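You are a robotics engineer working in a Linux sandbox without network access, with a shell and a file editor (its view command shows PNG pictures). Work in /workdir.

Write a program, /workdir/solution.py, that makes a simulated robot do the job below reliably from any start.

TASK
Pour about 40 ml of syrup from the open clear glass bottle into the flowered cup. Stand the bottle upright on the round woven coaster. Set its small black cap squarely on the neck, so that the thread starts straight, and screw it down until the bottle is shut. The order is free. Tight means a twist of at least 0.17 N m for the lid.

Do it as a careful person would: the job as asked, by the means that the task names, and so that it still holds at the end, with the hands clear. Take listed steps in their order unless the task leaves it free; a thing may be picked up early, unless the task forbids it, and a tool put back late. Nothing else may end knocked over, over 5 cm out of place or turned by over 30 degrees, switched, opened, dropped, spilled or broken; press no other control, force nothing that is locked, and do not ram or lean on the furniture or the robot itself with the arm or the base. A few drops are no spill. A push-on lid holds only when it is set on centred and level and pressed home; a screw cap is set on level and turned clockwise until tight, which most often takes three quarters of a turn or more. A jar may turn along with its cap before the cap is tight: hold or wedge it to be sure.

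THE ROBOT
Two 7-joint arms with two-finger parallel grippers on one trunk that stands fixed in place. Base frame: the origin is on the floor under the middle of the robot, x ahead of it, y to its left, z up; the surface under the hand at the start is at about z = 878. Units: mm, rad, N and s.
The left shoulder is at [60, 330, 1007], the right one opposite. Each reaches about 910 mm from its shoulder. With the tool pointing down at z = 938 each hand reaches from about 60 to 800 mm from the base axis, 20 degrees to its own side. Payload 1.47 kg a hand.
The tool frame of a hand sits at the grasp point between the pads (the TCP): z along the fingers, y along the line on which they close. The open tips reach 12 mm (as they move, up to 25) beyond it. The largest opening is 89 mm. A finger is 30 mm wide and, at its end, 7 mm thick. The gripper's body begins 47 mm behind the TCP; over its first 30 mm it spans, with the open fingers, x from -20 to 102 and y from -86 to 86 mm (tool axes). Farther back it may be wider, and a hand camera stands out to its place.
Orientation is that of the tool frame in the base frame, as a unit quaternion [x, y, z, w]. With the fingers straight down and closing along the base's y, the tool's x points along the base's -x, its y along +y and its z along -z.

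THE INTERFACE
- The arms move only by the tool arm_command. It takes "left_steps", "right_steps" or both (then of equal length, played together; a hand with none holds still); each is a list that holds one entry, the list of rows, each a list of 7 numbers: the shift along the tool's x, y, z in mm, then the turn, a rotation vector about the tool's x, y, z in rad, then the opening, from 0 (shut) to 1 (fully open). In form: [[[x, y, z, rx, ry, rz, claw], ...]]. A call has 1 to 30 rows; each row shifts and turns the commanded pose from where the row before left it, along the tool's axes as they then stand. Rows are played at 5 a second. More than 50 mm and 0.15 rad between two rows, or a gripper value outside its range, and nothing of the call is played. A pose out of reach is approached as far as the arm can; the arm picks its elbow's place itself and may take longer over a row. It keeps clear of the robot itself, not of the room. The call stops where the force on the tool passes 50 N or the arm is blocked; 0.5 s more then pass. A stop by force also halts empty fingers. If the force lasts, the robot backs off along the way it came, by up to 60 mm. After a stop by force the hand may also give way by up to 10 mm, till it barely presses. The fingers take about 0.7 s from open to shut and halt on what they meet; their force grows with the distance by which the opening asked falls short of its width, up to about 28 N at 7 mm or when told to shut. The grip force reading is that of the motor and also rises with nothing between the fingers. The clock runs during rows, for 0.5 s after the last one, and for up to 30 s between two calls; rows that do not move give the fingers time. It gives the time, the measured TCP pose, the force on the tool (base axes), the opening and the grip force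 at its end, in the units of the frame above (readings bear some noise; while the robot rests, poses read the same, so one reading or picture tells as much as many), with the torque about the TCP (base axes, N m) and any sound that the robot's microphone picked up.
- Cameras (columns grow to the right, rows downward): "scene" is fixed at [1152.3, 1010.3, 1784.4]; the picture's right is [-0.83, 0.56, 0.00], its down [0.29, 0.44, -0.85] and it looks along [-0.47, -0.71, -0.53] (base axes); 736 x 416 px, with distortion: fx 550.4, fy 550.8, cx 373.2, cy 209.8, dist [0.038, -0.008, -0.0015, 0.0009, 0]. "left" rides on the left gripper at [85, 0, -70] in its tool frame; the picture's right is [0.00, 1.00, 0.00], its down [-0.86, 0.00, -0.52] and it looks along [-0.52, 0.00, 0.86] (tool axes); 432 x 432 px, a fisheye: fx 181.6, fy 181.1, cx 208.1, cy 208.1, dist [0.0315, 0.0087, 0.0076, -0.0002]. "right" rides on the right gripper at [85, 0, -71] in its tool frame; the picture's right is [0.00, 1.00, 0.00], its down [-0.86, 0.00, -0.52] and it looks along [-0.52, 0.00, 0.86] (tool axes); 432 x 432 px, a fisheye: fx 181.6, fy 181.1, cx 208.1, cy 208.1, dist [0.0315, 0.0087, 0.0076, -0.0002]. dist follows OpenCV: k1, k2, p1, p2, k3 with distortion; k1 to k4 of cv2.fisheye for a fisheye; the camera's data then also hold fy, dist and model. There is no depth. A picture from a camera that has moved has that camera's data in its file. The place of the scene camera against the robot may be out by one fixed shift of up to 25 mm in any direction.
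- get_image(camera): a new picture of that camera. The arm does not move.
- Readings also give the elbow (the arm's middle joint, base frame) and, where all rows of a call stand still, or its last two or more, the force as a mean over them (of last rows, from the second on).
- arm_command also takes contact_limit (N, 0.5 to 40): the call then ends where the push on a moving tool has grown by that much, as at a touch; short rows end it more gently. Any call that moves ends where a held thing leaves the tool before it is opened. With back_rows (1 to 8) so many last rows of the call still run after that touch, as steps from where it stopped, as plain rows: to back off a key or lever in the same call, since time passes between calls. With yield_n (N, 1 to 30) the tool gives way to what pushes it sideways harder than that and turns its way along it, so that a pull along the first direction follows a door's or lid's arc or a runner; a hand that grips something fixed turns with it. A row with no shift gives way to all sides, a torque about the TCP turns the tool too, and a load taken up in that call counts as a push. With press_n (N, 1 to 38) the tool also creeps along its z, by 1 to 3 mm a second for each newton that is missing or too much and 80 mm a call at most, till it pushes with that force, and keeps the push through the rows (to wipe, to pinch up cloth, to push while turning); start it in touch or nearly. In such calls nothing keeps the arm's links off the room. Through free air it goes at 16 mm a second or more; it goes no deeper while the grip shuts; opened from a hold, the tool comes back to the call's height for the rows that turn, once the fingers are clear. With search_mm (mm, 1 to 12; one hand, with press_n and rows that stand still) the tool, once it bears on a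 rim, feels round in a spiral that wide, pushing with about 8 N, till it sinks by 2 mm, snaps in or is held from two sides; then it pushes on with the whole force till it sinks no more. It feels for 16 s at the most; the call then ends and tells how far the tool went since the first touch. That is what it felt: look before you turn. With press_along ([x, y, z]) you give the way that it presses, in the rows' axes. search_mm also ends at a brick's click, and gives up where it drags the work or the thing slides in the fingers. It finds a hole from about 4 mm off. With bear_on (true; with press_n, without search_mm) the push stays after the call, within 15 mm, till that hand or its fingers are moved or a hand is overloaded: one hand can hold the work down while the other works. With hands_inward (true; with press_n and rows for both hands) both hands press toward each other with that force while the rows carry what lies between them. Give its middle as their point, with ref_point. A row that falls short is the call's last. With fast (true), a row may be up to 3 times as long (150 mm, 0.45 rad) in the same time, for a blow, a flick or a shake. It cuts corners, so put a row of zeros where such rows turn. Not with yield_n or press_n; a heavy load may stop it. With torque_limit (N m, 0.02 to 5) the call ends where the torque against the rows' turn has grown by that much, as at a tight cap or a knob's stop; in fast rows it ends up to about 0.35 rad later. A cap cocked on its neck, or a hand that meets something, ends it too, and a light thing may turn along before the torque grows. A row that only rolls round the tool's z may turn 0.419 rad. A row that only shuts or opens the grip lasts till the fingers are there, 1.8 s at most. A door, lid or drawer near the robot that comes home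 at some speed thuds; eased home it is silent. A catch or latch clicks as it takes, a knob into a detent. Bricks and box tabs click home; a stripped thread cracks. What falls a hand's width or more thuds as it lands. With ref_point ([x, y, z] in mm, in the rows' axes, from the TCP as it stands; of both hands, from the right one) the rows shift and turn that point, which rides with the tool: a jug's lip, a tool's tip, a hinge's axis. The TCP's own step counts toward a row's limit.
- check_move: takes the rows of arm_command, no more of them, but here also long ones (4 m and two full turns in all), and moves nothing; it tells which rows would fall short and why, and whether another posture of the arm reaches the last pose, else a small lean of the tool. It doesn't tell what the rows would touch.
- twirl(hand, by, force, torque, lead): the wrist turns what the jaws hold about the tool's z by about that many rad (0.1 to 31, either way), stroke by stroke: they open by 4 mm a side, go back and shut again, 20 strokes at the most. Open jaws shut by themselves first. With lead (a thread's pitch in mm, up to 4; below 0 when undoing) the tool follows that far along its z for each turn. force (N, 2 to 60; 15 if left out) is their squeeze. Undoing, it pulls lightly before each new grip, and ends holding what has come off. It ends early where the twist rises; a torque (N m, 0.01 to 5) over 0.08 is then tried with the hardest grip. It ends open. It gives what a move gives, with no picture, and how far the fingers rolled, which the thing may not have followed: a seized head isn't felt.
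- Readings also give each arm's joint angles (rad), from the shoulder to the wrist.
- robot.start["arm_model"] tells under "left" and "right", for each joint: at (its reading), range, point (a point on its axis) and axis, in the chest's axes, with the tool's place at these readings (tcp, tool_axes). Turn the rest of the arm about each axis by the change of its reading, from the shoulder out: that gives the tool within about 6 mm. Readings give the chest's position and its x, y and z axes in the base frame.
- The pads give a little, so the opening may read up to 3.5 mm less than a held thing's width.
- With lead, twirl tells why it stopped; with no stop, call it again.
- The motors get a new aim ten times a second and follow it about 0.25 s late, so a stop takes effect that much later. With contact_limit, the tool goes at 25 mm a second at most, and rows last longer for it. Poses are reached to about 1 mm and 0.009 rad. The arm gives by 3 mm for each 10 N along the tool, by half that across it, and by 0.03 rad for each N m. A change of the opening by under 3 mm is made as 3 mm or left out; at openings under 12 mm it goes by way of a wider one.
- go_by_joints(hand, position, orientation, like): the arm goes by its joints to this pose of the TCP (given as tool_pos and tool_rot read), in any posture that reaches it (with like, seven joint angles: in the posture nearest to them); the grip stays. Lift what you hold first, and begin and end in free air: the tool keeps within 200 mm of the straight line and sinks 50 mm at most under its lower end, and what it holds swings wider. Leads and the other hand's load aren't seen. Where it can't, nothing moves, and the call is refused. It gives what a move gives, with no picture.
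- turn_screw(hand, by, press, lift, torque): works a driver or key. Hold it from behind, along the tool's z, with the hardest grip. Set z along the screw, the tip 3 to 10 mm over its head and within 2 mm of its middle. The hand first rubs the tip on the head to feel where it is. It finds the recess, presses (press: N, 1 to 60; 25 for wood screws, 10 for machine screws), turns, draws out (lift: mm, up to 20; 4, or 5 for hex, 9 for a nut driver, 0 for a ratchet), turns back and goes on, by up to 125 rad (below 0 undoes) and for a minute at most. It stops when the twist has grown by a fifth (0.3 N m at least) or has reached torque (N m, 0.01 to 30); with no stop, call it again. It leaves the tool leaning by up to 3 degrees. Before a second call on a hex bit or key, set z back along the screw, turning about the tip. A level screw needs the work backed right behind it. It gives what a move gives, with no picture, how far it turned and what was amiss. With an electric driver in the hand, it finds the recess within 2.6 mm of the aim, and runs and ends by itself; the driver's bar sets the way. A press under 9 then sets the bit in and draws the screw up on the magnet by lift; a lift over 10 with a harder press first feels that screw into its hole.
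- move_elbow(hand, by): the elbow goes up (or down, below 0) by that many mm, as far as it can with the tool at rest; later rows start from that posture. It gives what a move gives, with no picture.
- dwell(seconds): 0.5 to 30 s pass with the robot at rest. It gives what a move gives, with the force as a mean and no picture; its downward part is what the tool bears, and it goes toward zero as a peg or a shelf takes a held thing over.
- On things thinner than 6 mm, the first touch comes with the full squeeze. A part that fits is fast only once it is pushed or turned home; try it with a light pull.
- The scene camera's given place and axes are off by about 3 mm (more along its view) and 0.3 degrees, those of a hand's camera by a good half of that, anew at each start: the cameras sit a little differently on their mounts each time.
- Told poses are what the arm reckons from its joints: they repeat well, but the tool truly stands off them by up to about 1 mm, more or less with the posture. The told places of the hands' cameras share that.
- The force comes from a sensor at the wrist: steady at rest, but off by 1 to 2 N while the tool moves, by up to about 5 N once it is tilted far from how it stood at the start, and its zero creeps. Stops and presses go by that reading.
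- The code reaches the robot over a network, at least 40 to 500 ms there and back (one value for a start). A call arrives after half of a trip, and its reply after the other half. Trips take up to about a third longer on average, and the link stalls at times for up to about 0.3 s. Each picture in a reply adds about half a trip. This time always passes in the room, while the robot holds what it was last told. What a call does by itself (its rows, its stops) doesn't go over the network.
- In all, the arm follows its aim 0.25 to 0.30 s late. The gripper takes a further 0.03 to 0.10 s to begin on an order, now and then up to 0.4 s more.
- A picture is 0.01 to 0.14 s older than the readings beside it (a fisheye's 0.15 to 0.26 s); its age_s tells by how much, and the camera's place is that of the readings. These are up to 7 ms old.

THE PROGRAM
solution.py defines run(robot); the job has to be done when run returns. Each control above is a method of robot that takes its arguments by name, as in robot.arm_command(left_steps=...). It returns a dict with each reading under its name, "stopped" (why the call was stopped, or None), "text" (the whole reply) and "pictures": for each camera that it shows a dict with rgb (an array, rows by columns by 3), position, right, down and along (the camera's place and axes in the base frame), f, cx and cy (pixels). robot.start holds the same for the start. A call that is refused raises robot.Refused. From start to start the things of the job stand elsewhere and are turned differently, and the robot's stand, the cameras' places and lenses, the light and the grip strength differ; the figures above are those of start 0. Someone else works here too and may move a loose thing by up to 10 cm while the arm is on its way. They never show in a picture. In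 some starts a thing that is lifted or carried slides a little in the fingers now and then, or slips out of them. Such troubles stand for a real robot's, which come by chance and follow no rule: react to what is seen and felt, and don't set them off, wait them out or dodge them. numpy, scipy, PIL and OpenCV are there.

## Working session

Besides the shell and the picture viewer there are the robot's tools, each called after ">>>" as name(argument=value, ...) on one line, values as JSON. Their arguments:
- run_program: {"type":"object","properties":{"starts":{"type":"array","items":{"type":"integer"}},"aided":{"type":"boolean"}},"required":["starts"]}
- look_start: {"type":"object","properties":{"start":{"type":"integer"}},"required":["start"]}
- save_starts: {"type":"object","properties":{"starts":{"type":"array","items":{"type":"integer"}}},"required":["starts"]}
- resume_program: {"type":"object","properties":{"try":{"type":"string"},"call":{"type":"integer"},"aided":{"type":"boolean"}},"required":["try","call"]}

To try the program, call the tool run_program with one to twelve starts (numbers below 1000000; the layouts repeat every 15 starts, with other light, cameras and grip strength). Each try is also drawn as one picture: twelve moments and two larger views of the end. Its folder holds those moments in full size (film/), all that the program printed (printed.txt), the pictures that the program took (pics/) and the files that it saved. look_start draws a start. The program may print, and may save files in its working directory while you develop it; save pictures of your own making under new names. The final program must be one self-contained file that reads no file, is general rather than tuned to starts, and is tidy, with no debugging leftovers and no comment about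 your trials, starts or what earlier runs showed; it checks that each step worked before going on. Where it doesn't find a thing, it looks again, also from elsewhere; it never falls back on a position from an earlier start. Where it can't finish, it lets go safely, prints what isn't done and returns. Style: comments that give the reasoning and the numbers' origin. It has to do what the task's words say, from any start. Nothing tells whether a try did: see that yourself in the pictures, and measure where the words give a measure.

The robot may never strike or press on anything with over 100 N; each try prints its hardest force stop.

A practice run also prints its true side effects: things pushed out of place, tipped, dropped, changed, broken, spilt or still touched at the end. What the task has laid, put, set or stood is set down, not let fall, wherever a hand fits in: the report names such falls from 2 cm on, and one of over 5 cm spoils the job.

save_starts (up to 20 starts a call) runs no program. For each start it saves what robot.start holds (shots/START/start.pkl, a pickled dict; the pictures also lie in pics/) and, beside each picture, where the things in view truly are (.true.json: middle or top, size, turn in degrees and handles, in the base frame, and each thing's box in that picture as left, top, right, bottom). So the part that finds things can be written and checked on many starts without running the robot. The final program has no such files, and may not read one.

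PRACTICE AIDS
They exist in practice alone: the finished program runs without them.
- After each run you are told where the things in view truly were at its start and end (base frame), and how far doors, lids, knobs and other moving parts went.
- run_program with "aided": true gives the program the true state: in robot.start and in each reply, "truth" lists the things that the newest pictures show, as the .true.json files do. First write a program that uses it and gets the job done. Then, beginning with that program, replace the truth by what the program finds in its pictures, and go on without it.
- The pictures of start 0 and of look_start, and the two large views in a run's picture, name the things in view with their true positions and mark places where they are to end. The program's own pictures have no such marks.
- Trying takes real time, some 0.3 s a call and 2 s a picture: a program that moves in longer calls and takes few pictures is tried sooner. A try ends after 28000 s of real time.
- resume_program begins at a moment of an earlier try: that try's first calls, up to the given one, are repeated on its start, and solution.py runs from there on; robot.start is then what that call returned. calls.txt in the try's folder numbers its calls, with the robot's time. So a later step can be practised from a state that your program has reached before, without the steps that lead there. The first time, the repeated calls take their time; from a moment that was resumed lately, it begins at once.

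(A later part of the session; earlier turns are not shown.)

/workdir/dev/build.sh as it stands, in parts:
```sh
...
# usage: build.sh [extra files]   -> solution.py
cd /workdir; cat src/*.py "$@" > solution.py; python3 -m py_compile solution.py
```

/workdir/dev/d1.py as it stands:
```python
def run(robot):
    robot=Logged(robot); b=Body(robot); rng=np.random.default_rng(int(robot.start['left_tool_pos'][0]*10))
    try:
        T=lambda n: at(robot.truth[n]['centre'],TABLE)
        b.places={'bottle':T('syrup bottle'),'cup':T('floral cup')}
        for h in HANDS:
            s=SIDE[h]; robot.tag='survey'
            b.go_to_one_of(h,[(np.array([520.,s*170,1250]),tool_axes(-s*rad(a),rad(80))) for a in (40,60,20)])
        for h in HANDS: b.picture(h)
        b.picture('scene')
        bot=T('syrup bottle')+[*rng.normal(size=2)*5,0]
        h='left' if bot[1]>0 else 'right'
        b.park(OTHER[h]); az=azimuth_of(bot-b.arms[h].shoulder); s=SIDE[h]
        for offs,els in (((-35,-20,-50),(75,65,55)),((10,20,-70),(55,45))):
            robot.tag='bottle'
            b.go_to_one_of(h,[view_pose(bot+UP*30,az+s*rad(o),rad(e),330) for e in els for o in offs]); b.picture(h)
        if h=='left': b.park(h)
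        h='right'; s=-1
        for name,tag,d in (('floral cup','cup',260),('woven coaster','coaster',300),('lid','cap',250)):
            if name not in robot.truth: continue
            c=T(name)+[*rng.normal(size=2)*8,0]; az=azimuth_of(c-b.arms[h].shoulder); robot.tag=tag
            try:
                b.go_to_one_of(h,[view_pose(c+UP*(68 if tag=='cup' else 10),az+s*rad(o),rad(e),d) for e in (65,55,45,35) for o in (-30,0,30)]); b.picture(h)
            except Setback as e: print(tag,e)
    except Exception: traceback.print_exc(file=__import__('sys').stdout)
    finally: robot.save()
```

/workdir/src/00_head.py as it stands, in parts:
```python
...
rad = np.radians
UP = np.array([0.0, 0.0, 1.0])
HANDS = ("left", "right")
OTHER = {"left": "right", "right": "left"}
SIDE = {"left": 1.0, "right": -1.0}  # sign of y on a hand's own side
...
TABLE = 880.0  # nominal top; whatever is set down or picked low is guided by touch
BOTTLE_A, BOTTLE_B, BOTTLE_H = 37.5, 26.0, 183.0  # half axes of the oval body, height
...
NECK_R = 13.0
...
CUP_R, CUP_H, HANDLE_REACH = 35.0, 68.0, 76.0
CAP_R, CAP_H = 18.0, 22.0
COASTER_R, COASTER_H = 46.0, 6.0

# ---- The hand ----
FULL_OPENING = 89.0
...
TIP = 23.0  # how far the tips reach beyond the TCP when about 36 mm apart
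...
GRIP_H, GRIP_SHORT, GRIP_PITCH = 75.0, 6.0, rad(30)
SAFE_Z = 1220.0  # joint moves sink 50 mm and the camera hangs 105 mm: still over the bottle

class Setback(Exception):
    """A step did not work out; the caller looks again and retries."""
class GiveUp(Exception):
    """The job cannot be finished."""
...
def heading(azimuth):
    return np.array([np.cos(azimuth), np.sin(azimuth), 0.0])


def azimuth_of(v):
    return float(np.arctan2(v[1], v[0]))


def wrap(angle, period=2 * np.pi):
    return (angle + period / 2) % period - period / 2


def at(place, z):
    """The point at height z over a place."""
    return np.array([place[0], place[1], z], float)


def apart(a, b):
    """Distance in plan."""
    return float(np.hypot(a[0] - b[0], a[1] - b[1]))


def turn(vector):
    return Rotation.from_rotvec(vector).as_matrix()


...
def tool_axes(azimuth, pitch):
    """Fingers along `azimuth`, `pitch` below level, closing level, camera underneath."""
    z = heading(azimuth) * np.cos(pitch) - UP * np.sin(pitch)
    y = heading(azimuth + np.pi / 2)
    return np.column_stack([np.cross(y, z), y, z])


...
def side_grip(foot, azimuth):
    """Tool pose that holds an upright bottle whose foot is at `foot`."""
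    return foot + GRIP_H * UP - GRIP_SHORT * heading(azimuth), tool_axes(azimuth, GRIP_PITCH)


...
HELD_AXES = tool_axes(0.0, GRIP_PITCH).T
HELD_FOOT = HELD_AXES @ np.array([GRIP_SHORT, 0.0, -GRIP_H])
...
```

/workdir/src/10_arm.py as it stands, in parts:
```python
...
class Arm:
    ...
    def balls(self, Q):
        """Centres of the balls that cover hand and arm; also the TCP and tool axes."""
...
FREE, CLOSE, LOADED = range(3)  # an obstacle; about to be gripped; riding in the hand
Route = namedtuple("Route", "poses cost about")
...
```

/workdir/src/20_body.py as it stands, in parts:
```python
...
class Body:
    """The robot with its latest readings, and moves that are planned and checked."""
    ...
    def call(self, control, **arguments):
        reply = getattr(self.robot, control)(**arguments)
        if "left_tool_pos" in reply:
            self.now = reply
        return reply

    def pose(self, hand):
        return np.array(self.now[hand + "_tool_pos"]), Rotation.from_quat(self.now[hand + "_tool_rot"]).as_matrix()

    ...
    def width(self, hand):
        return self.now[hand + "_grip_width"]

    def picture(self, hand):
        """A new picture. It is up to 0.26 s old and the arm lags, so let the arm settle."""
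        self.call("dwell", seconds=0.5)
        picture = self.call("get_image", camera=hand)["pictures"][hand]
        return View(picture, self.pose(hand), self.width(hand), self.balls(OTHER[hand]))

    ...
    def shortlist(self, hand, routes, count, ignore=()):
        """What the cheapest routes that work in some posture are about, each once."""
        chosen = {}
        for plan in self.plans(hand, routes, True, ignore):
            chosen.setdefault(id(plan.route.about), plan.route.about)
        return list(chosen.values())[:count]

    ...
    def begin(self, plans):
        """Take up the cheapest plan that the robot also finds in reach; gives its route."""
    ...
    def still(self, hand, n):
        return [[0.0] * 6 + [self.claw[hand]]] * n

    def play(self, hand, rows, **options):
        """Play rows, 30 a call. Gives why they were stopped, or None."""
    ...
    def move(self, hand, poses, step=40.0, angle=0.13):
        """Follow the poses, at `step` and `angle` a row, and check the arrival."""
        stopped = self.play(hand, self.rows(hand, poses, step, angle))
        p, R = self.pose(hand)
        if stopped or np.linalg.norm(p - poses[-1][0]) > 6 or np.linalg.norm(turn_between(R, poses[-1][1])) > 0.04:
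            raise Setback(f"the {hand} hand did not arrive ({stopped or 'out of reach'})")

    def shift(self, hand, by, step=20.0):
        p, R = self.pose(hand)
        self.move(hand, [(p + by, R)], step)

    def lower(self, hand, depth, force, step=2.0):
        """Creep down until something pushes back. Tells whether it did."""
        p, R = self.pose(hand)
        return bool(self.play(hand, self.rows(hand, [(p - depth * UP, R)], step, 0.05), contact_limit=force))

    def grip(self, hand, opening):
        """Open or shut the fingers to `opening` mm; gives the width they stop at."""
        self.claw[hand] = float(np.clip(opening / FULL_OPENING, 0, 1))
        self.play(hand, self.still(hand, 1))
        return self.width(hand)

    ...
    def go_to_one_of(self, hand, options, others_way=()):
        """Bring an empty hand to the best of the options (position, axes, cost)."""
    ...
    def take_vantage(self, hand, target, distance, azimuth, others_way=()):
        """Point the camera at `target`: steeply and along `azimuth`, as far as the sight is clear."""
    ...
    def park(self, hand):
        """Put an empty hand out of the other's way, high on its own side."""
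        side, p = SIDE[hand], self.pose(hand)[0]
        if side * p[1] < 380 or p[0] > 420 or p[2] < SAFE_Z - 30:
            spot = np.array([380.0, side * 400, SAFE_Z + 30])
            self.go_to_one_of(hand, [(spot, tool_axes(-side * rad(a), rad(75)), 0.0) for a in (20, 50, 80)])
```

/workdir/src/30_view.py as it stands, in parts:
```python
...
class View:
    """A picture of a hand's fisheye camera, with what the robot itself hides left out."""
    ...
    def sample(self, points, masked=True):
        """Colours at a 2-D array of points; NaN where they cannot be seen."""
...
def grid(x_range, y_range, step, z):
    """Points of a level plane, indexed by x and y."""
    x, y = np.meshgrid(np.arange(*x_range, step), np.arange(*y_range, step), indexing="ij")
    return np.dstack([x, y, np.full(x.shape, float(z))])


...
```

```bash
cd /workdir && python3 - <<'E'
import json,glob
for i in range(20):
    t=json.load(open(glob.glob(f'shots/{i}/pics/*scene.true.json')[0]))
    t=t if isinstance(t,list) else t.get('things',t)
    print(i,[(x['name'][:5],x['foot_top_z'][0]) for x in t if x['centre'][0]<940],end=' ')
    if i%2: print()
E
cat > src/50_ways.py <<'E'


# ========================================================== ways with the bottle

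# Where the bottle is to be brought, and the poses that must be possible from there.
Goal = namedtuple("Goal", "foot azimuth then cost side", defaults=(0,))


def held(foot, azimuth, height):
    """The hand with the upright bottle `height` over the table."""
    return (*side_grip(at(foot, TABLE + height), azimuth), LOADED)


def approach(foot, azimuth):
    """Down to 200 mm short of the grip, which clears a bottle moved by 10 cm, then along the fingers."""
    p, R = side_grip(foot, azimuth)
    far = p - 200 * R[:, 2]
    return [(at(far, SAFE_Z), R, FREE), (far, R, FREE), (p, R, CLOSE)]


def retreat(foot, azimuth):
    p, R = side_grip(foot, azimuth)
    back = p - BACK_OFF * R[:, 2]
    return [(p, R, LOADED), (back, R, CLOSE), (back + 120 * UP, R, CLOSE)]


def carries(shoulder, foot, azimuth, to_foot, to_azimuth):
    """Ways (poses, cost) for the upright bottle: low and straight, round the cup, or over it."""
    slant = (wrap(azimuth - azimuth_of(foot - shoulder)) + wrap(to_azimuth - azimuth_of(to_foot - shoulder))) / 2
    across = heading(azimuth_of(to_foot - foot) + np.pi / 2)
    for height, detour, cost in ((CARRY_H, 0, 0.0), (CARRY_H, 130, 0.6), (CARRY_H, -130, 0.6),
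                                 (60, 0, 0.8),  # the camera passes over the cup
                                 (105, 0, 2.0)):  # the bottle does too
        middle = (foot + to_foot) / 2 + detour * across
        yield [held(foot, azimuth, height), held(middle, azimuth_of(middle - shoulder) + slant, height),
               held(to_foot, to_azimuth, height)], cost + apart(foot, to_foot) / 1000


def gauge_pose(foot, azimuth):
    """The bottle leaning away from the hand, so that the camera sees the level against the table."""
    R = tool_axes(azimuth, GRIP_PITCH + GAUGE_TILT)
    return at(foot, TABLE + CARRY_H) - R @ HELD_FOOT, R, LOADED


def pour_pose(cup, azimuth, side, tilt, slide=0.0):
    """The bottle rolled sideways by `tilt` degrees toward the cup; `slide` is how far it sank in the grip.

    The lip comes to 8 mm short of the cup's middle, as the stream arcs forward, and to
    27 mm over the rim. The TCP stays 115 mm high, for the gripper is 86 mm wide each way."""
    toward = heading(azimuth + side * np.pi / 2)
    R = turn(np.cross(UP, toward) * rad(tilt)) @ tool_axes(azimuth, GRIP_PITCH)
    lip = R @ (HELD_FOOT + HELD_AXES @ [0, side * NECK_R, BOTTLE_H - slide])
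    aside = np.interp(tilt, (0, 45, 70), (POUR_OFFSET, POUR_OFFSET - 5, lip @ toward + 8))
    height = max(115.0, CUP_H + 27 - lip[2])
    return at(cup - aside * toward - GRIP_SHORT * heading(azimuth), TABLE + height), R, LOADED


def pour_path(cup, goal, start, end, slide=0.0):
    tilts = np.linspace(start, end, 2 + int(abs(end - start) // 15))
    return [pour_pose(cup, goal.azimuth, goal.side, tilt, slide) for tilt in tilts]


def cap_grip(azimuth, pitch):
    """Tool axes for gripping the cap, and the middle of its rim as seen from the TCP.

    The cap's axis passes 7 mm behind the ends of the fingers, whose lowest corner
    (they are 30 mm wide) stays TIP_GAP over the table."""
    R = tool_axes(azimuth, pitch)
    return R, (TIP - 7) * R[:, 2] - (TIP_GAP + 7 * np.sin(pitch) + 15 * abs(np.cos(pitch))) * UP
E
python3 - <<'E'
s=open('/workdir/src/00_head.py').read()
s=s.replace('''SAFE_Z = 1220.0''','''BACK_OFF = 100.0  # along the fingers: their tips are then 40 mm clear of the bottle
CARRY_H = 35.0  # low, so that a slip does little harm, yet over the cap
GAUGE_TILT = rad(25)  # with more, the last 60 ml would no longer cover the bottle's floor
POUR_OFFSET = 150.0  # from the cup to the upright bottle: the fingers' linkage clears the handle
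TIP_GAP = 3.5  # between the finger tips and the table when they shut on the cap
SAFE_Z = 1220.0''')
open('/workdir/src/00_head.py','w').write(s)
E
cat > src/60_job.py <<'E'


# ======================================================================= the job

class Job:
    def __init__(self, robot):
        self.body = Body(robot)
        self.places = self.body.places
        self.table = None
        self.yaw = 0.0  # of the standing bottle's long axis
        self.views = []  # the close pictures that its place and yaw come from
        self.holder = None  # the hand that is shut on the bottle
        self.slide = 0.0  # how far the bottle has sunk in that grip
        self.full = self.left = None  # ml in the bottle at first and now
        self.last_pulse = None
        self.cap_in_hand = None  # the middle of its rim from the TCP, while the right hand has it
        self.bad_spots = []

    # ---- looking

    def survey(self, names):
        """Look over the whole table, from ever new places, until the named things are found."""
        body, views = self.body, []
        hands = [hand for hand in HANDS if hand != self.holder]
        for x, y, azimuth in ((520, 170, -40), (400, 200, 10), (640, 300, -90), (520, 60, -10)):
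            for hand in hands:
                side = SIDE[hand]
                if y < 150 and OTHER[hand] in hands:
                    body.park(OTHER[hand])
                try:
                    body.go_to_one_of(hand, [(np.array([x, side * y, SAFE_Z + 30]),
                                              tool_axes(side * rad(azimuth + more), rad(pitch)), abs(more) / 20)
                                             for more in (0, -20, 20) for pitch in (80, 65)])
                except Setback:
                    continue
                views.append(body.picture(hand))
            self.table = self.table or find_table(views)
            found = find_things(views, self.table, names) if self.table else {}
            self.places.update(found)
            if set(names) <= set(found):
                return
        raise Setback("cannot find the " + " and the ".join(sorted(set(names) - set(found))))

    def observe(self, hand, name):
        """Take a picture and note where things now stand. Gives it if it shows `name`."""
        view = self.body.picture(hand)
        near = {thing: place for thing, place in self.places.items()
                if thing == name or thing != "bottle" and apart(view.lens, place) < 400}
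        found = find_things([view], self.table, near)
        for thing, place in found.items():
            if thing == name or apart(place, self.places[thing]) > 15:
                self.places[thing] = place
        return view if name in found else None

    def look(self, hand, name, aside=0.0, others_way=()):
        """See a thing from close by, where it is now: from several sides, and searching if need be."""
        height, distance = {"bottle": (30, 330), "cup": (CUP_H, 320), "cap": (10, 260), "coaster": (0, 320)}[name]
        for attempt, more in enumerate((0, 50, -50, 0, 50, -50)):
            if attempt == 3 or name not in self.places:
                self.survey([name])
            place = self.places[name]
            azimuth = azimuth_of(place - self.body.arms[hand].shoulder) - SIDE[hand] * rad(aside + more)
            self.body.take_vantage(hand, place + height * UP, distance, azimuth, others_way)
            view = self.observe(hand, name)
            if view and apart(place, self.places[name]) < 60:  # else look again, with it in the middle
                return view
        raise Setback(f"cannot get a good look at the {name}")

    def inspect_bottle(self):
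        """Its place and the way its oval is turned, from two sides."""
        hand = "left" if self.places["bottle"][1] > 0 else "right"
        self.body.park(OTHER[hand])
        self.views = [self.look(hand, "bottle", 45)]
        first = self.places["bottle"]
        self.views.append(self.look(hand, "bottle", -15))
        if apart(first, self.places["bottle"]) > 15:
            del self.views[0]
        self.places["bottle"], self.yaw = fit_bottle(self.views, self.table, self.places["bottle"])

    def free_spots(self, step):
        """Places on the table with room for the bottle and the fingers round it."""
        spots = grid((340, 800), (-480, 480), step, TABLE).reshape(-1, 3)
        room = {"cup": 150, "cap": 110, "coaster": 100}
        return [spot for spot in spots if self.table.margin(spot) > 60
                and all(apart(spot, self.places[name]) > room[name] for name in room if name in self.places)]

    # ---- taking, carrying and setting down the bottle

    def grasp(self, hand, azimuth):
        """Close in on the bottle in three steps, with a look after each, and shut on it."""
        body = self.body
        for back, allowed in ((200, 20), (80, 12), (0, 10)):
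            p, R = side_grip(self.places["bottle"], azimuth)
            body.move(hand, [(p - back * R[:, 2], R)], 40.0 if back == 200 else 25.0)
            expected = self.places["bottle"]
            view = self.observe(hand, "bottle")
            if not view or apart(expected, self.places["bottle"]) > allowed:
                body.shift(hand, -(200 - back) * R[:, 2])
                raise Setback("the bottle is not where it was")
            self.views.append(view)
            self.places["bottle"], self.yaw = fit_bottle(self.views, self.table, expected)
        body.move(hand, [side_grip(self.places["bottle"], azimuth)])
        self.shut_on_bottle(hand)

    def shut_on_bottle(self, hand):
        self.holder, self.slide = hand, 0.0
        if not 2 * BOTTLE_B - 6 < self.body.grip(hand, 0) < 2 * BOTTLE_A + 4:
            self.release()
            raise Setback("the fingers did not shut on the bottle")

    def foot(self):
        """The place on the table under the upright bottle in the hand."""
        p, R = self.body.pose(self.holder)
        return at(p + R @ HELD_FOOT, TABLE)

    def carry(self, poses):
        if not self.body.carrier:
            self.body.carrier = self.holder
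            del self.places["bottle"]
        self.body.move(self.holder, poses, 20.0, 0.08)  # 100 mm/s: the syrup does not slosh

    def set_down(self):
        """Lower the bottle until what is under it takes the weight."""
        body, hand = self.body, self.holder
        if body.pose(hand)[0][2] > TABLE + CARRY_H + GRIP_H + 5:
            self.carry([held(self.foot(), body.azimuth(hand), CARRY_H)])
        if not body.lower(hand, CARRY_H + 10, 4.0):
            raise Setback("the bottle did not touch down")
        self.places["bottle"], body.carrier = self.foot(), None

    def release(self):
        """Open the hand and draw it back along the fingers."""
        body, hand = self.body, self.holder
        self.places.setdefault("bottle", self.foot())
        self.holder = body.carrier = None
        body.grip(hand, FULL_OPENING)
        body.shift(hand, -BACK_OFF * body.pose(hand)[1][:, 2])

    def put_aside(self):
        """Stand the bottle on the nearest free spot and let go of it."""
        body, hand = self.body, self.holder
        if body.carrier:
            foot, azimuth = self.foot(), body.azimuth(hand)
            routes = [Route(way + retreat(spot, azimuth), cost + apart(foot, spot) / 100, way)
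                      for spot in sorted(self.free_spots(40), key=lambda spot: apart(foot, spot))[:20]
                      for way, cost in carries(body.arms[hand].shoulder, foot, azimuth, spot, azimuth)]
            self.carry(body.begin(body.plans(hand, routes, False)).about)
            self.set_down()
        self.release()

    def onward(self, foot, azimuth, goals):
        """The left hand's routes from a grip on the bottle to the goals and beyond."""
        return [Route(way + goal.then, cost + goal.cost, (way, goal)) for goal in goals for way, cost
                in carries(self.body.arms["left"].shoulder, foot, azimuth, goal.foot, goal.azimuth)]

    def taking_routes(self, foot, azimuth, goals, cost, about):
        return [Route(approach(foot, azimuth) + route.poses, route.cost + cost, about)
                for route in self.onward(foot, azimuth, goals)]

    def restage(self, goals):
        """Plans for either hand to stand the bottle, turned, where the left hand can take it well.

        For this short way the fingers may also shut askew on the oval."""
        body, foot, plans = self.body, self.places["bottle"], []
        shoulder = body.arms["left"].shoulder
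        stages = [(spot, azimuth_of(spot - shoulder) - rad(slant)) for spot in self.free_spots(90)
                  if 480 < apart(spot, shoulder) < 760 for slant in (30, 60)]
        routes = [route for stage in stages
                  for route in self.taking_routes(*stage, goals[:2], apart(foot, stage[0]) / 400, stage)]
        stages = body.shortlist("left", routes, 10, ignore=["bottle"])
        for hand in HANDS:
            grips = [(self.yaw + askew, 3 * abs(np.sin(askew))) for askew in rad(np.arange(0, 360, 15))]
            routes = [Route(approach(foot, grip[0]) + [held(foot, grip[0], CARRY_H)], grip[1], grip) for grip in grips]
            routes = [Route(approach(foot, azimuth) + way + retreat(spot, end), grip_cost + cost + rank / 5,
                            (hand, azimuth, spot, end))
                      for azimuth, grip_cost in body.shortlist(hand, routes, 5)
                      for rank, (spot, yaw) in enumerate(stages)
                      for end in azimuth + yaw - self.yaw + np.array([0, np.pi])
                      for way, cost in carries(body.arms[hand].shoulder, foot, azimuth, spot, end)]
            plans += body.plans(hand, routes, True)
        return plans

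    def take_bottle(self, make_goals):
        """Get the bottle into the left hand, along its long axis, in a posture fit for the goals."""
        body = self.body
        for restaged in range(3):
            self.inspect_bottle()
            for hand in HANDS:
                body.park(hand)
            goals = make_goals()
            routes = [route for end, askew in product((0, 180), (0, 10, -10))
                      for route in self.taking_routes(self.places["bottle"], self.yaw + rad(end + askew), goals,
                                                      abs(askew) / 10, self.yaw + rad(end + askew))]
            direct = body.plans("left", routes, True)
            detours = [] if direct and direct[0].cost < 7 + 3 * restaged else self.restage(goals)
            if not detours:
                return self.grasp("left", body.begin(direct).about)
            hand, azimuth, spot, end = body.begin(detours).about
            self.grasp(hand, azimuth)
            routes = [Route(way + retreat(spot, end), cost, way)
                      for way, cost in carries(body.arms[hand].shoulder, self.foot(), azimuth, spot, end)]
            self.carry(body.begin(body.plans(hand, routes, False)).about)
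            self.set_down()
            self.release()
        raise Setback("no good grip on the bottle")

    def bring_bottle(self, make_goals):
        """Carry the bottle in the left hand to one of the goals, and give that goal."""
        body = self.body
        for _ in range(3):
            if self.holder != "left":
                self.take_bottle(make_goals)
            body.park("right")
            try:
                route = body.begin(body.plans("left", self.onward(self.foot(), body.azimuth("left"), make_goals()), False))
            except Setback:  # not from this posture: take it anew
                self.put_aside()
                continue
            way, goal = route.about
            self.carry(way)
            return goal
        raise Setback("no clear way for the bottle")

    def best_goals(self, goals):
        routes = [Route([held(goal.foot, goal.azimuth, CARRY_H)] + goal.then, goal.cost, goal) for goal in goals]
        return self.body.shortlist("left", routes, 12, ignore=["bottle"])

    # ---- pouring

    def pouring_goals(self):
        cup, goals = self.places["cup"], []
        for azimuth, side in product(rad(np.arange(-180, 180, 15)), (1, -1)):
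            foot = cup - POUR_OFFSET * heading(azimuth + side * np.pi / 2)
            # Seen from the gauge pose, the syrup's edge lies against this stretch of the table.
            backdrop = [foot + heading(azimuth) * ahead for ahead in (160, 220, 280, 330)]
            spoilt = sum(self.table.margin(spot) < 30 or spot[0] > self.body.far_x
                         or any(apart(spot, self.places[name]) < 60 for name in ("cap", "coaster")) for spot in backdrop)
            goal = Goal(foot, azimuth, [], 1.5 * spoilt + 2.0 * (self.table.margin(foot) < 30), side)
            goal.then.extend([gauge_pose(foot, azimuth)] + pour_path(cup, goal, 0, MAX_TILT))
            goals.append(goal)
        return self.best_goals(goals)

    def gauge(self, goal):
        """Read how much syrup is in the bottle, and how far the bottle has sunk in the grip."""
        self.carry([gauge_pose(goal.foot, goal.azimuth)])
        self.body.call("dwell", seconds=2.0)  # for the syrup to come to rest
        self.left, self.slide = read_level(self.body.picture("left"))
        self.full = self.full or self.left

    def pulse(self, goal, tilt):
        """Tip the bottle over the cup to `tilt` degrees, let it run, and bring it upright."""
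        body, cup = self.body, self.places["cup"]
        try:
            self.carry(pour_path(cup, goal, 0, DRY_TILT, self.slide))
            if not self.observe("right", "cup") or apart(cup, self.places["cup"]) > 20:
                raise Setback("the cup is not under the lip")
            cup = self.places["cup"]
            body.move("left", pour_path(cup, goal, DRY_TILT, tilt, self.slide), 10.0, 0.04)
            body.call("dwell", seconds=RUN_TIME)
            body.move("left", pour_path(cup, goal, tilt, DRY_TILT, self.slide), 10.0, 0.08)
            body.call("dwell", seconds=1.0)  # the last drop falls in the cup
        finally:
            leaning = np.degrees(np.arccos(min((body.pose("left")[1] @ HELD_AXES)[2, 2], 1)))
            self.carry(pour_path(cup, goal, leaning, 0, self.slide))

    def pour(self):
        """Pour in short pulses and read the level after each, so as to creep up on the amount."""
        self.look("right", "cup")
        goal = self.bring_bottle(self.pouring_goals)
        planned = self.places["cup"]
        self.look("right", "cup", others_way=goal.then)
        if apart(planned, self.places["cup"]) > 20:
            raise Setback("the cup has been moved")
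        for _ in range(8):
            self.gauge(goal)
            missing = AMOUNT - (self.full - self.left)
            if missing < 3:
                return
            self.last_pulse = next_tilt(self.left, missing, self.last_pulse)
            self.pulse(goal, self.last_pulse)
        raise Setback("the syrup does not run")

    # ---- capping

    def capping_goals(self):
        """Spots that the right hand reaches from above, with the left arm clear of the cap."""
        left, right = (self.body.arms[hand].shoulder for hand in HANDS)
        cap, goals = self.places["cap"], []
        for spot, slant in product(self.free_spots(35), rad((10, -20, -45, -70))):
            azimuth = azimuth_of(spot - left) + slant
            clear = min(apart(spot - heading(azimuth) * back, cap) for back in range(0, 400, 40))
            if 290 < apart(spot, right) < 490 and clear > 125 and all(apart(spot, bad) > 50 for bad in self.bad_spots):
                cost = max(190 - clear, 0) / 25 + max(apart(spot, right) - 440, 0) / 30 + apart(spot, cap) / 400
                goals.append(Goal(spot, azimuth, [held(spot, azimuth, 0)], cost))
        return self.best_goals(goals)

    def stand_for_capping(self):
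        """Stand the bottle under the right hand; a fresh grip lets it settle square on the table."""
        body = self.body
        goal = self.bring_bottle(self.capping_goals)
        self.set_down()
        body.grip("left", body.width("left") + 10)
        body.move("left", [side_grip(self.places["bottle"], goal.azimuth)])
        self.shut_on_bottle("left")

    def cap_routes(self):
        """From over the cap down to it, and with it onto the neck; pitched where it lies too far out."""
        cap, mouth = self.places["cap"], self.places["bottle"] + BOTTLE_H * UP
        shoulder = self.body.arms["right"].shoulder
        routes = []
        for pitch, azimuth, swivel in product((90, 75, 60), rad(np.arange(0, 360, 30)), rad((0, 45, -45))):
            (R, rim), (R2, rim2) = cap_grip(azimuth, rad(pitch)), cap_grip(azimuth + swivel, rad(pitch))
            p, p2 = cap - rim, mouth - rim2
            # High up the arm reaches less far, so it draws in as it rises.
            inward = -heading(azimuth_of(p - shoulder)) * max(apart(p, shoulder) - 470, 0)
            there = [(at(p + inward * 1.5, SAFE_Z), R, FREE), (p + 75 * UP, R, FREE), (p, R, FREE)]
            onward = [(p + 60 * UP, R, FREE), (at(p + inward, p2[2] + HOVER), R, FREE), (p2 + HOVER * UP, R2, CLOSE)]
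            routes.append(Route(there + onward + [(p2 - OVERLAP * UP, R2, CLOSE)],
                                (90 - pitch) / 10 + abs(swivel), (R, rim, onward)))
        return routes

    def pick_cap(self):
        """Take the cap from above and bring it over the neck."""
        body = self.body
        self.look("right", "cap")
        plans = body.plans("right", self.cap_routes(), True, ignore=["cap"])
        if not plans:
            self.bad_spots.append(self.places["bottle"])
            raise Setback("the cap cannot be reached with the bottle here")
        R, rim, onward = body.begin(plans).about
        body.grip("right", 62)
        expected = self.places["cap"]
        body.move("right", [(expected - rim + 75 * UP, R)])
        if not self.observe("right", "cap") or apart(expected, self.places["cap"]) > 15:
            raise Setback("the cap is not where it was")
        p = self.places["cap"] - rim
        body.move("right", [(p + 28 * UP, R)], 20.0)
        # The tips feel for the table; a touch much sooner is on the cap itself.
        touched = body.lower("right", 40, 3.0, 3.0)
        if not touched or body.pose("right")[0][2] > p[2] + 5:
            body.shift("right", 60 * UP)
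            raise Setback("the fingers did not go down round the cap")
        body.move("right", [(at(p, body.pose("right")[0][2] + TIP_GAP), R)])
        if abs(body.grip("right", 0) - 2 * CAP_R) > 4:
            body.grip("right", 62)
            body.shift("right", 60 * UP)
            raise Setback("the fingers did not shut on the cap")
        self.cap_in_hand = R.T @ rim
        del self.places["cap"]
        body.move("right", onward[:1], 20.0)
        self.cap_in_hand = locate_held_cap(body.picture("right"), self.cap_in_hand, slid=False)
        body.move("right", onward[1:], 25.0, 0.1)

    def seat_cap(self):
        """Line the cap up with the neck in one picture, so that the camera's error cancels, and set it on."""
        body = self.body
        for height in (HOVER, 10):
            view = body.picture("right")
            self.cap_in_hand = locate_held_cap(view, self.cap_in_hand, slid=True)
            mouth = locate_neck(view, self.places["bottle"]) + BOTTLE_H * UP
            R = body.pose("right")[1]
            body.move("right", [(mouth + min(height - 4, 10) * UP - R @ self.cap_in_hand, R)], 10.0)
        body.play("right", body.still("right", 8), press_n=6, search_mm=4, press_along=(R.T @ -UP).tolist())
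        p = body.pose("right")[0]
        rim = p + R @ self.cap_in_hand
        if rim[2] > mouth[2] - OVERLAP + 5:
            body.shift("right", (mouth[2] + HOVER - rim[2]) * UP)
            raise Setback("the cap did not go over the neck")
        self.cap_in_hand = None
        body.grip("right", 56)
        return at(rim, mouth[2])

    def screw_cap(self, mouth):
        body = self.body
        R = tool_axes(body.azimuth("right"), np.pi / 2)
        body.move("right", [(mouth + 8 * UP, R)], 10.0)  # the pads then cover the cap but not the collar
        rolled = 0.0
        for _ in range(3):
            reply = body.call("twirl", hand="right", by=6.0, force=15, torque=TIGHT, lead=PITCH)
            rolled += reply["fingers rolled"]
            if "torque" in (reply["stopped"] or ""):
                break
        else:
            raise GiveUp("the cap does not get tight")
        body.grip("right", 70)
        body.shift("right", 50 * UP)
        body.grip("right", FULL_OPENING)

    def cap(self):
        if self.cap_in_hand is None:
            self.look("right", "cap")
            if self.holder != "left" or self.body.carrier or any(
                    apart(self.places["bottle"], bad) < 50 for bad in self.bad_spots):
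                self.stand_for_capping()
            self.pick_cap()
        self.screw_cap(self.seat_cap())

    # ---- the coaster

    def coaster_goals(self):
        coaster = self.places["coaster"]
        return self.best_goals([Goal(coaster, azimuth, [held(coaster, azimuth, 60)]
                                     + retreat(coaster + COASTER_H * UP, azimuth), 0.0)
                                for azimuth in rad(np.arange(-180, 180, 15))])

    def stand_on_coaster(self):
        body = self.body
        self.look("right", "coaster")
        goal = self.bring_bottle(self.coaster_goals)
        self.carry([held(goal.foot, goal.azimuth, 60)])  # high enough to see under it
        self.look("right", "coaster")
        coaster = self.places["coaster"]
        if apart(coaster, goal.foot) > 25:
            raise Setback("the coaster has been moved")
        body.park("right")
        self.carry([held(coaster, goal.azimuth, CARRY_H)])
        self.set_down()
        self.release()
        if not self.observe("left", "bottle") or apart(self.places["bottle"], coaster) > 15:
            raise Setback("the bottle is not on the coaster")

    # ---- when something goes wrong

    def recover(self):
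        """Bring what is known in line with what the hands really hold."""
        body = self.body
        if self.holder and body.width(self.holder) < 2 * BOTTLE_B - 8:
            self.release()
        if self.holder == "right":
            self.put_aside()
        if self.cap_in_hand is not None and body.width("right") < 2 * CAP_R - 6:
            self.cap_in_hand = None
        if self.cap_in_hand is None:
            body.grip("right", FULL_OPENING)

    def attempt(self, step):
        for _ in range(6):
            try:
                self.recover()
                return step()
            except Setback as setback:
                print(f"Setback: {setback}.")
        raise GiveUp("too many setbacks")


def run(robot):
    job = Job(robot)
    job.attempt(lambda: job.survey(["bottle", "cup", "cap", "coaster"]))
    for step in (job.pour, job.cap, job.stand_on_coaster):
        job.attempt(step)
    for hand in HANDS:
        job.body.park(hand)
E
python3 - <<'E'
s=open('/workdir/src/00_head.py').read()
s=s.replace('''# ---- The hand ----''','''OVERLAP = 16.0  # of cap and neck when the cap rests on the thread
PITCH = 3.0  # of that thread

# ---- The job ----
AMOUNT = 40.0  # ml
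TIGHT = 0.24  # N m: the 0.17 asked for, and a margin for the wrist sensor's error
DRY_TILT, MAX_TILT = 75.0, 104.0  # degrees: nothing runs out yet; the bottle is all but empty
RUN_TIME = 4.0  # s for which the syrup runs at one tilt until it ebbs
HOVER = 30.0  # of the cap over the bottle's mouth on its way there

# ---- The hand ----''').replace("COASTER_R, COASTER_H = 46.0, 6.0\n\n","COASTER_R, COASTER_H = 46.0, 6.0\n")
open('/workdir/src/00_head.py','w').write(s)
E
```

```text
0 [('syrup', 880.0), ('flora', 880.0), ('woven', 880.0), ('lid', 880.0)] 1 [('syrup', 880.0), ('flora', 880.0), ('woven', 880.0), ('lid', 880.0)] 
2 [('syrup', 880.0), ('flora', 880.0), ('woven', 880.0)] 3 [('syrup', 880.0), ('flora', 880.0), ('woven', 880.0), ('lid', 880.0)] 
4 [('syrup', 880.0), ('flora', 880.0), ('woven', 880.0), ('lid', 880.0)] 5 [('syrup', 880.0), ('flora', 880.0), ('woven', 880.0)] 
6 [('syrup', 880.0), ('flora', 880.0), ('woven', 880.0), ('lid', 880.0)] 7 [('syrup', 880.0), ('flora', 880.0), ('woven', 880.0), ('lid', 880.0)] 
8 [('syrup', 880.0), ('flora', 880.0), ('woven', 880.0), ('lid', 880.0)] 9 [('syrup', 880.0), ('flora', 880.0), ('woven', 880.0), ('lid', 880.0)] 
10 [('syrup', 880.0), ('flora', 880.0), ('woven', 880.0), ('lid', 880.0)] 11 [('syrup', 880.0), ('flora', 880.0), ('woven', 880.0)] 
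12 [('syrup', 880.0), ('flora', 880.0), ('woven', 880.0), ('lid', 880.0)] 13 [('syrup', 880.0), ('flora', 880.0), ('woven', 880.0), ('lid', 880.0)] 
14 [('syrup', 880.0), ('flora', 880.0), ('woven', 880.0)] 15 [('syrup', 880.0), ('flora', 880.0), ('woven', 880.0), ('lid', 880.0)] 
16 [('syrup', 880.0), ('flora', 880.0), ('woven', 880.0)] 17 [('syrup', 880.0), ('flora', 880.0), ('woven', 880.0)] 
18 [('syrup', 880.0), ('flora', 880.0), ('woven', 880.0), ('lid', 880.0)] 19 [('syrup', 880.0), ('flora', 880.0), ('woven', 880.0), ('lid', 880.0)] 
```

```bash
cd /workdir && cat > dev/lib.py <<'E'
import pickle,sys,time,glob,json,os
os.chdir('/workdir')
for f in sorted(glob.glob('src/*.py')): exec(compile(open(f).read(),f,'exec'))
np.set_printoptions(precision=2, suppress=True, linewidth=200)
NAMES={'syrup bottle':'bottle','floral cup':'cup','woven coaster':'coaster','lid':'cap'}
class Dummy: pass
def body_of(s):
    r=Dummy(); r.start=s; return Body(r)
def view_of(b,pic,h): return View(pic,b.pose(h),b.width(h),b.balls(OTHER[h]))
def truth_of(l): return {NAMES[t['name']]:t for t in l if t['name'] in NAMES and t['centre'][0]<990}
def shot(i):
    s=pickle.load(open(f'shots/{i}/start.pkl','rb')); b=body_of(s); T={}
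    for f in glob.glob(f'shots/{i}/pics/*.true.json'):
        t=json.load(open(f)); T.update(truth_of(t if isinstance(t,list) else t['things']))
    return s,[view_of(b,s['pictures'][h],h) for h in HANDS],T
def show(ims,cols,name='s'):
    ims=[np.nan_to_num(np.asarray(i,np.float32),nan=0).clip(0,255).astype(np.uint8) for i in ims]
    ims=[np.dstack([i]*3) if i.ndim==2 else i for i in ims]
    H=max(i.shape[0] for i in ims)+2; W=max(i.shape[1] for i in ims)+2
    o=np.full(((len(ims)+cols-1)//cols*H,cols*W,3),60,np.uint8)
    for k,i in enumerate(ims): o[k//cols*H:k//cols*H+i.shape[0],k%cols*W:k%cols*W+i.shape[1]]=i
    cv2.imwrite(f'pics/{name}.png',o[:,:,::-1])
def label(im,text):
    im=np.ascontiguousarray(np.nan_to_num(im).clip(0,255).astype(np.uint8))
    if im.ndim==2: im=np.dstack([im]*3)
    cv2.putText(im,str(text),(2,11),0,0.4,(0,255,0),1); return im
E
cat > dev/t7.py <<'E'
exec(open('/workdir/dev/lib.py').read())
ims=[]
for i in range(20):
    s,V,T=shot(i)
    g=grid((220,1000),(-600,600),4,TABLE)
    ims.append(label(V[i%2].sample(g)[::-1,::-1],i))
show(ims,5)
E
python3 dev/t7.py
```

```text
(no output)
```

View /workdir/pics/s.png

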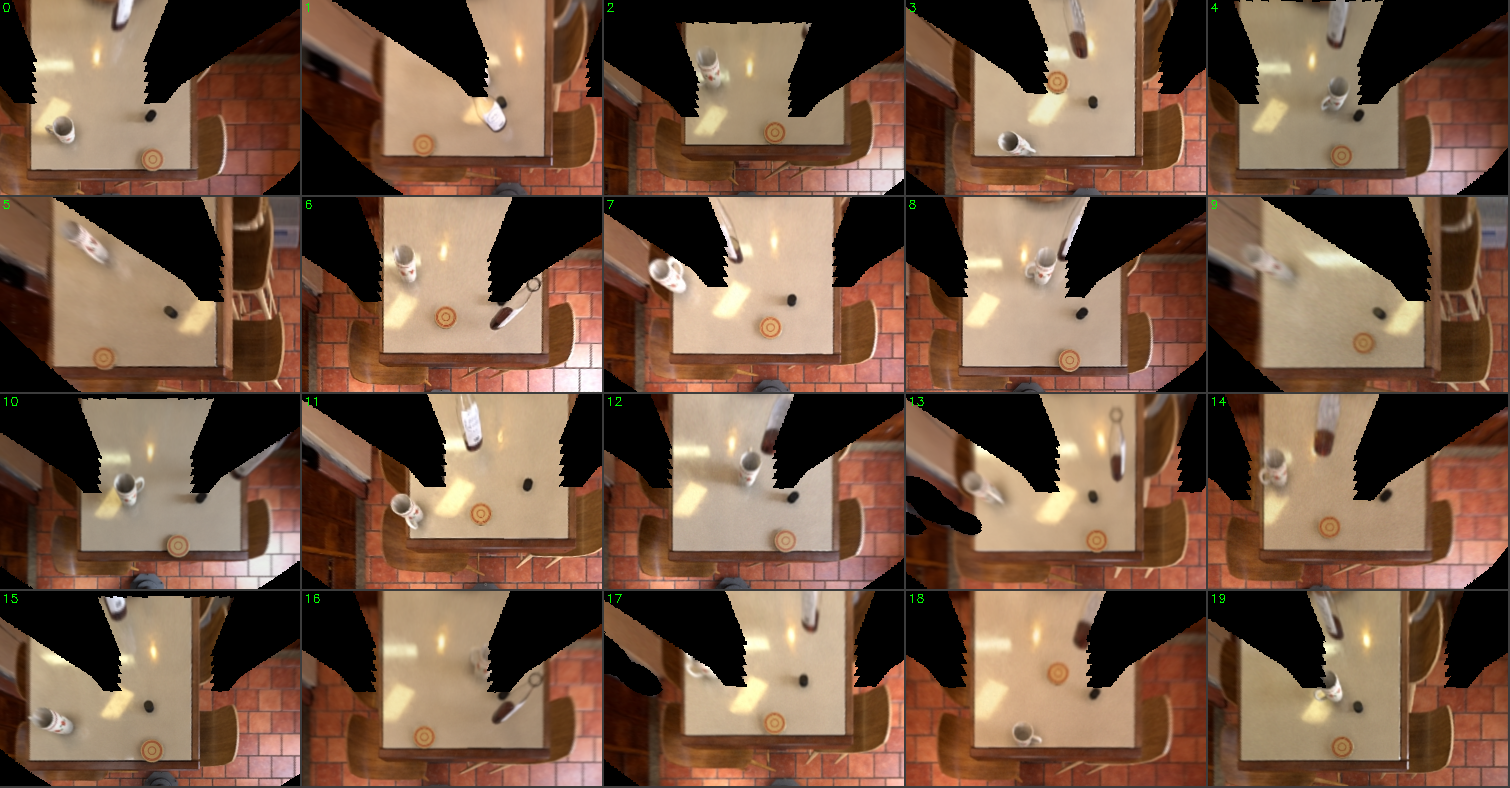

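```bash
cd /workdir && cat > src/40_find.py <<'E'


# ================================================================ finding things

class Table(namedtuple("Table", "near right left")):
    """The edges of the table top, which is square to the robot."""

    def margin(self, points):
        """How far inside the edges the points lie."""
        x, y = points[..., 0], points[..., 1]
        return np.minimum(x - self.near, np.minimum(y - self.right, self.left - y))


def tints(rgb, bare):
    """Logarithmic brightness, redness and blueness against the colour of the bare table.

    Exposure and colour cast drop out. The 12 grey levels keep the grain of dark pixels small."""
    r, g, b = np.moveaxis(np.log((rgb + 12) / (bare + 12)), -1, 0)
    return (r + g + b) / 3, r - g, b - g


def find_table(views):
    """The plain top ends at a rim of dark red wood; the floor and the chairs are red too."""
    points = grid((220, 900), (-640, 640), 4, TABLE)
    x, y = points[:, 0, 0], points[0, :, 1]
    plain, seen = np.zeros((2, *points.shape[:2]))
    for view in views:
        rgb = view.sample(points)
        middle = rgb[x > 420][:, np.abs(y) < 120].reshape(-1, 3)
        middle = middle[np.isfinite(middle[:, 0])]
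        if len(middle) > 500:
            bright, red, _ = tints(rgb, np.median(middle, axis=0))
            plain += (bright > -0.5) & (red < 0.13)
            seen += np.isfinite(bright)

    def stretch(share, values, inside):
        runs, _ = ndimage.label(share > 0.5)
        run = runs[np.searchsorted(values, inside)]
        return values[runs == run][[0, -1]] if run else None

    across = stretch(plain[x > 380].sum(axis=0) / (seen[x > 380].sum(axis=0) + 1), y, 0)
    if across is None or across[1] - across[0] < 400:
        return None
    on = (y > across[0]) & (y < across[1])
    along = stretch(plain[:, on].sum(axis=1) / (seen[:, on].sum(axis=1) + 1), x, 480)
    return None if along is None else Table(along[0], *across)
E
cat > dev/t7.py <<'E'
exec(open('/workdir/dev/lib.py').read())
for i in range(20):
    s,V,T=shot(i); t=find_table(V); print(i,t, t and t.left-t.right)
E
python3 dev/t7.py
```

```text
0 Table(near=np.float64(320.0), right=np.float64(-168.0), left=np.float64(472.0)) 640.0
1 Table(near=np.float64(376.0), right=np.float64(-368.0), left=np.float64(268.0)) 636.0
2 Table(near=np.float64(424.0), right=np.float64(-368.0), left=np.float64(272.0)) 640.0
3 Table(near=np.float64(376.0), right=np.float64(-316.0), left=np.float64(324.0)) 640.0
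4 Table(near=np.float64(324.0), right=np.float64(-164.0), left=np.float64(472.0)) 636.0
5 Table(near=np.float64(324.0), right=np.float64(-264.0), left=np.float64(384.0)) 648.0
6 Table(near=np.float64(376.0), right=np.float64(-372.0), left=np.float64(272.0)) 644.0
7 Table(near=np.float64(372.0), right=np.float64(-316.0), left=np.float64(320.0)) 636.0
8 Table(near=np.float64(324.0), right=np.float64(-268.0), left=np.float64(368.0)) 636.0
9 Table(near=np.float64(320.0), right=np.float64(-260.0), left=np.float64(384.0)) 644.0
10 Table(near=np.float64(372.0), right=np.float64(-364.0), left=np.float64(276.0)) 640.0
11 Table(near=np.float64(424.0), right=np.float64(-472.0), left=np.float64(172.0)) 644.0
12 Table(near=np.float64(376.0), right=np.float64(-316.0), left=np.float64(324.0)) 640.0
13 Table(near=np.float64(372.0), right=np.float64(-316.0), left=np.float64(324.0)) 640.0
14 Table(near=np.float64(372.0), right=np.float64(-268.0), left=np.float64(376.0)) 644.0
15 Table(near=np.float64(324.0), right=np.float64(-168.0), left=np.float64(480.0)) 648.0
16 Table(near=np.float64(372.0), right=np.float64(-368.0), left=np.float64(272.0)) 640.0
17 Table(near=np.float64(424.0), right=np.float64(-364.0), left=np.float64(272.0)) 636.0
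18 Table(near=np.float64(372.0), right=np.float64(-320.0), left=np.float64(324.0)) 644.0
19 Table(near=np.float64(324.0), right=np.float64(-168.0), left=np.float64(468.0)) 636.0
```

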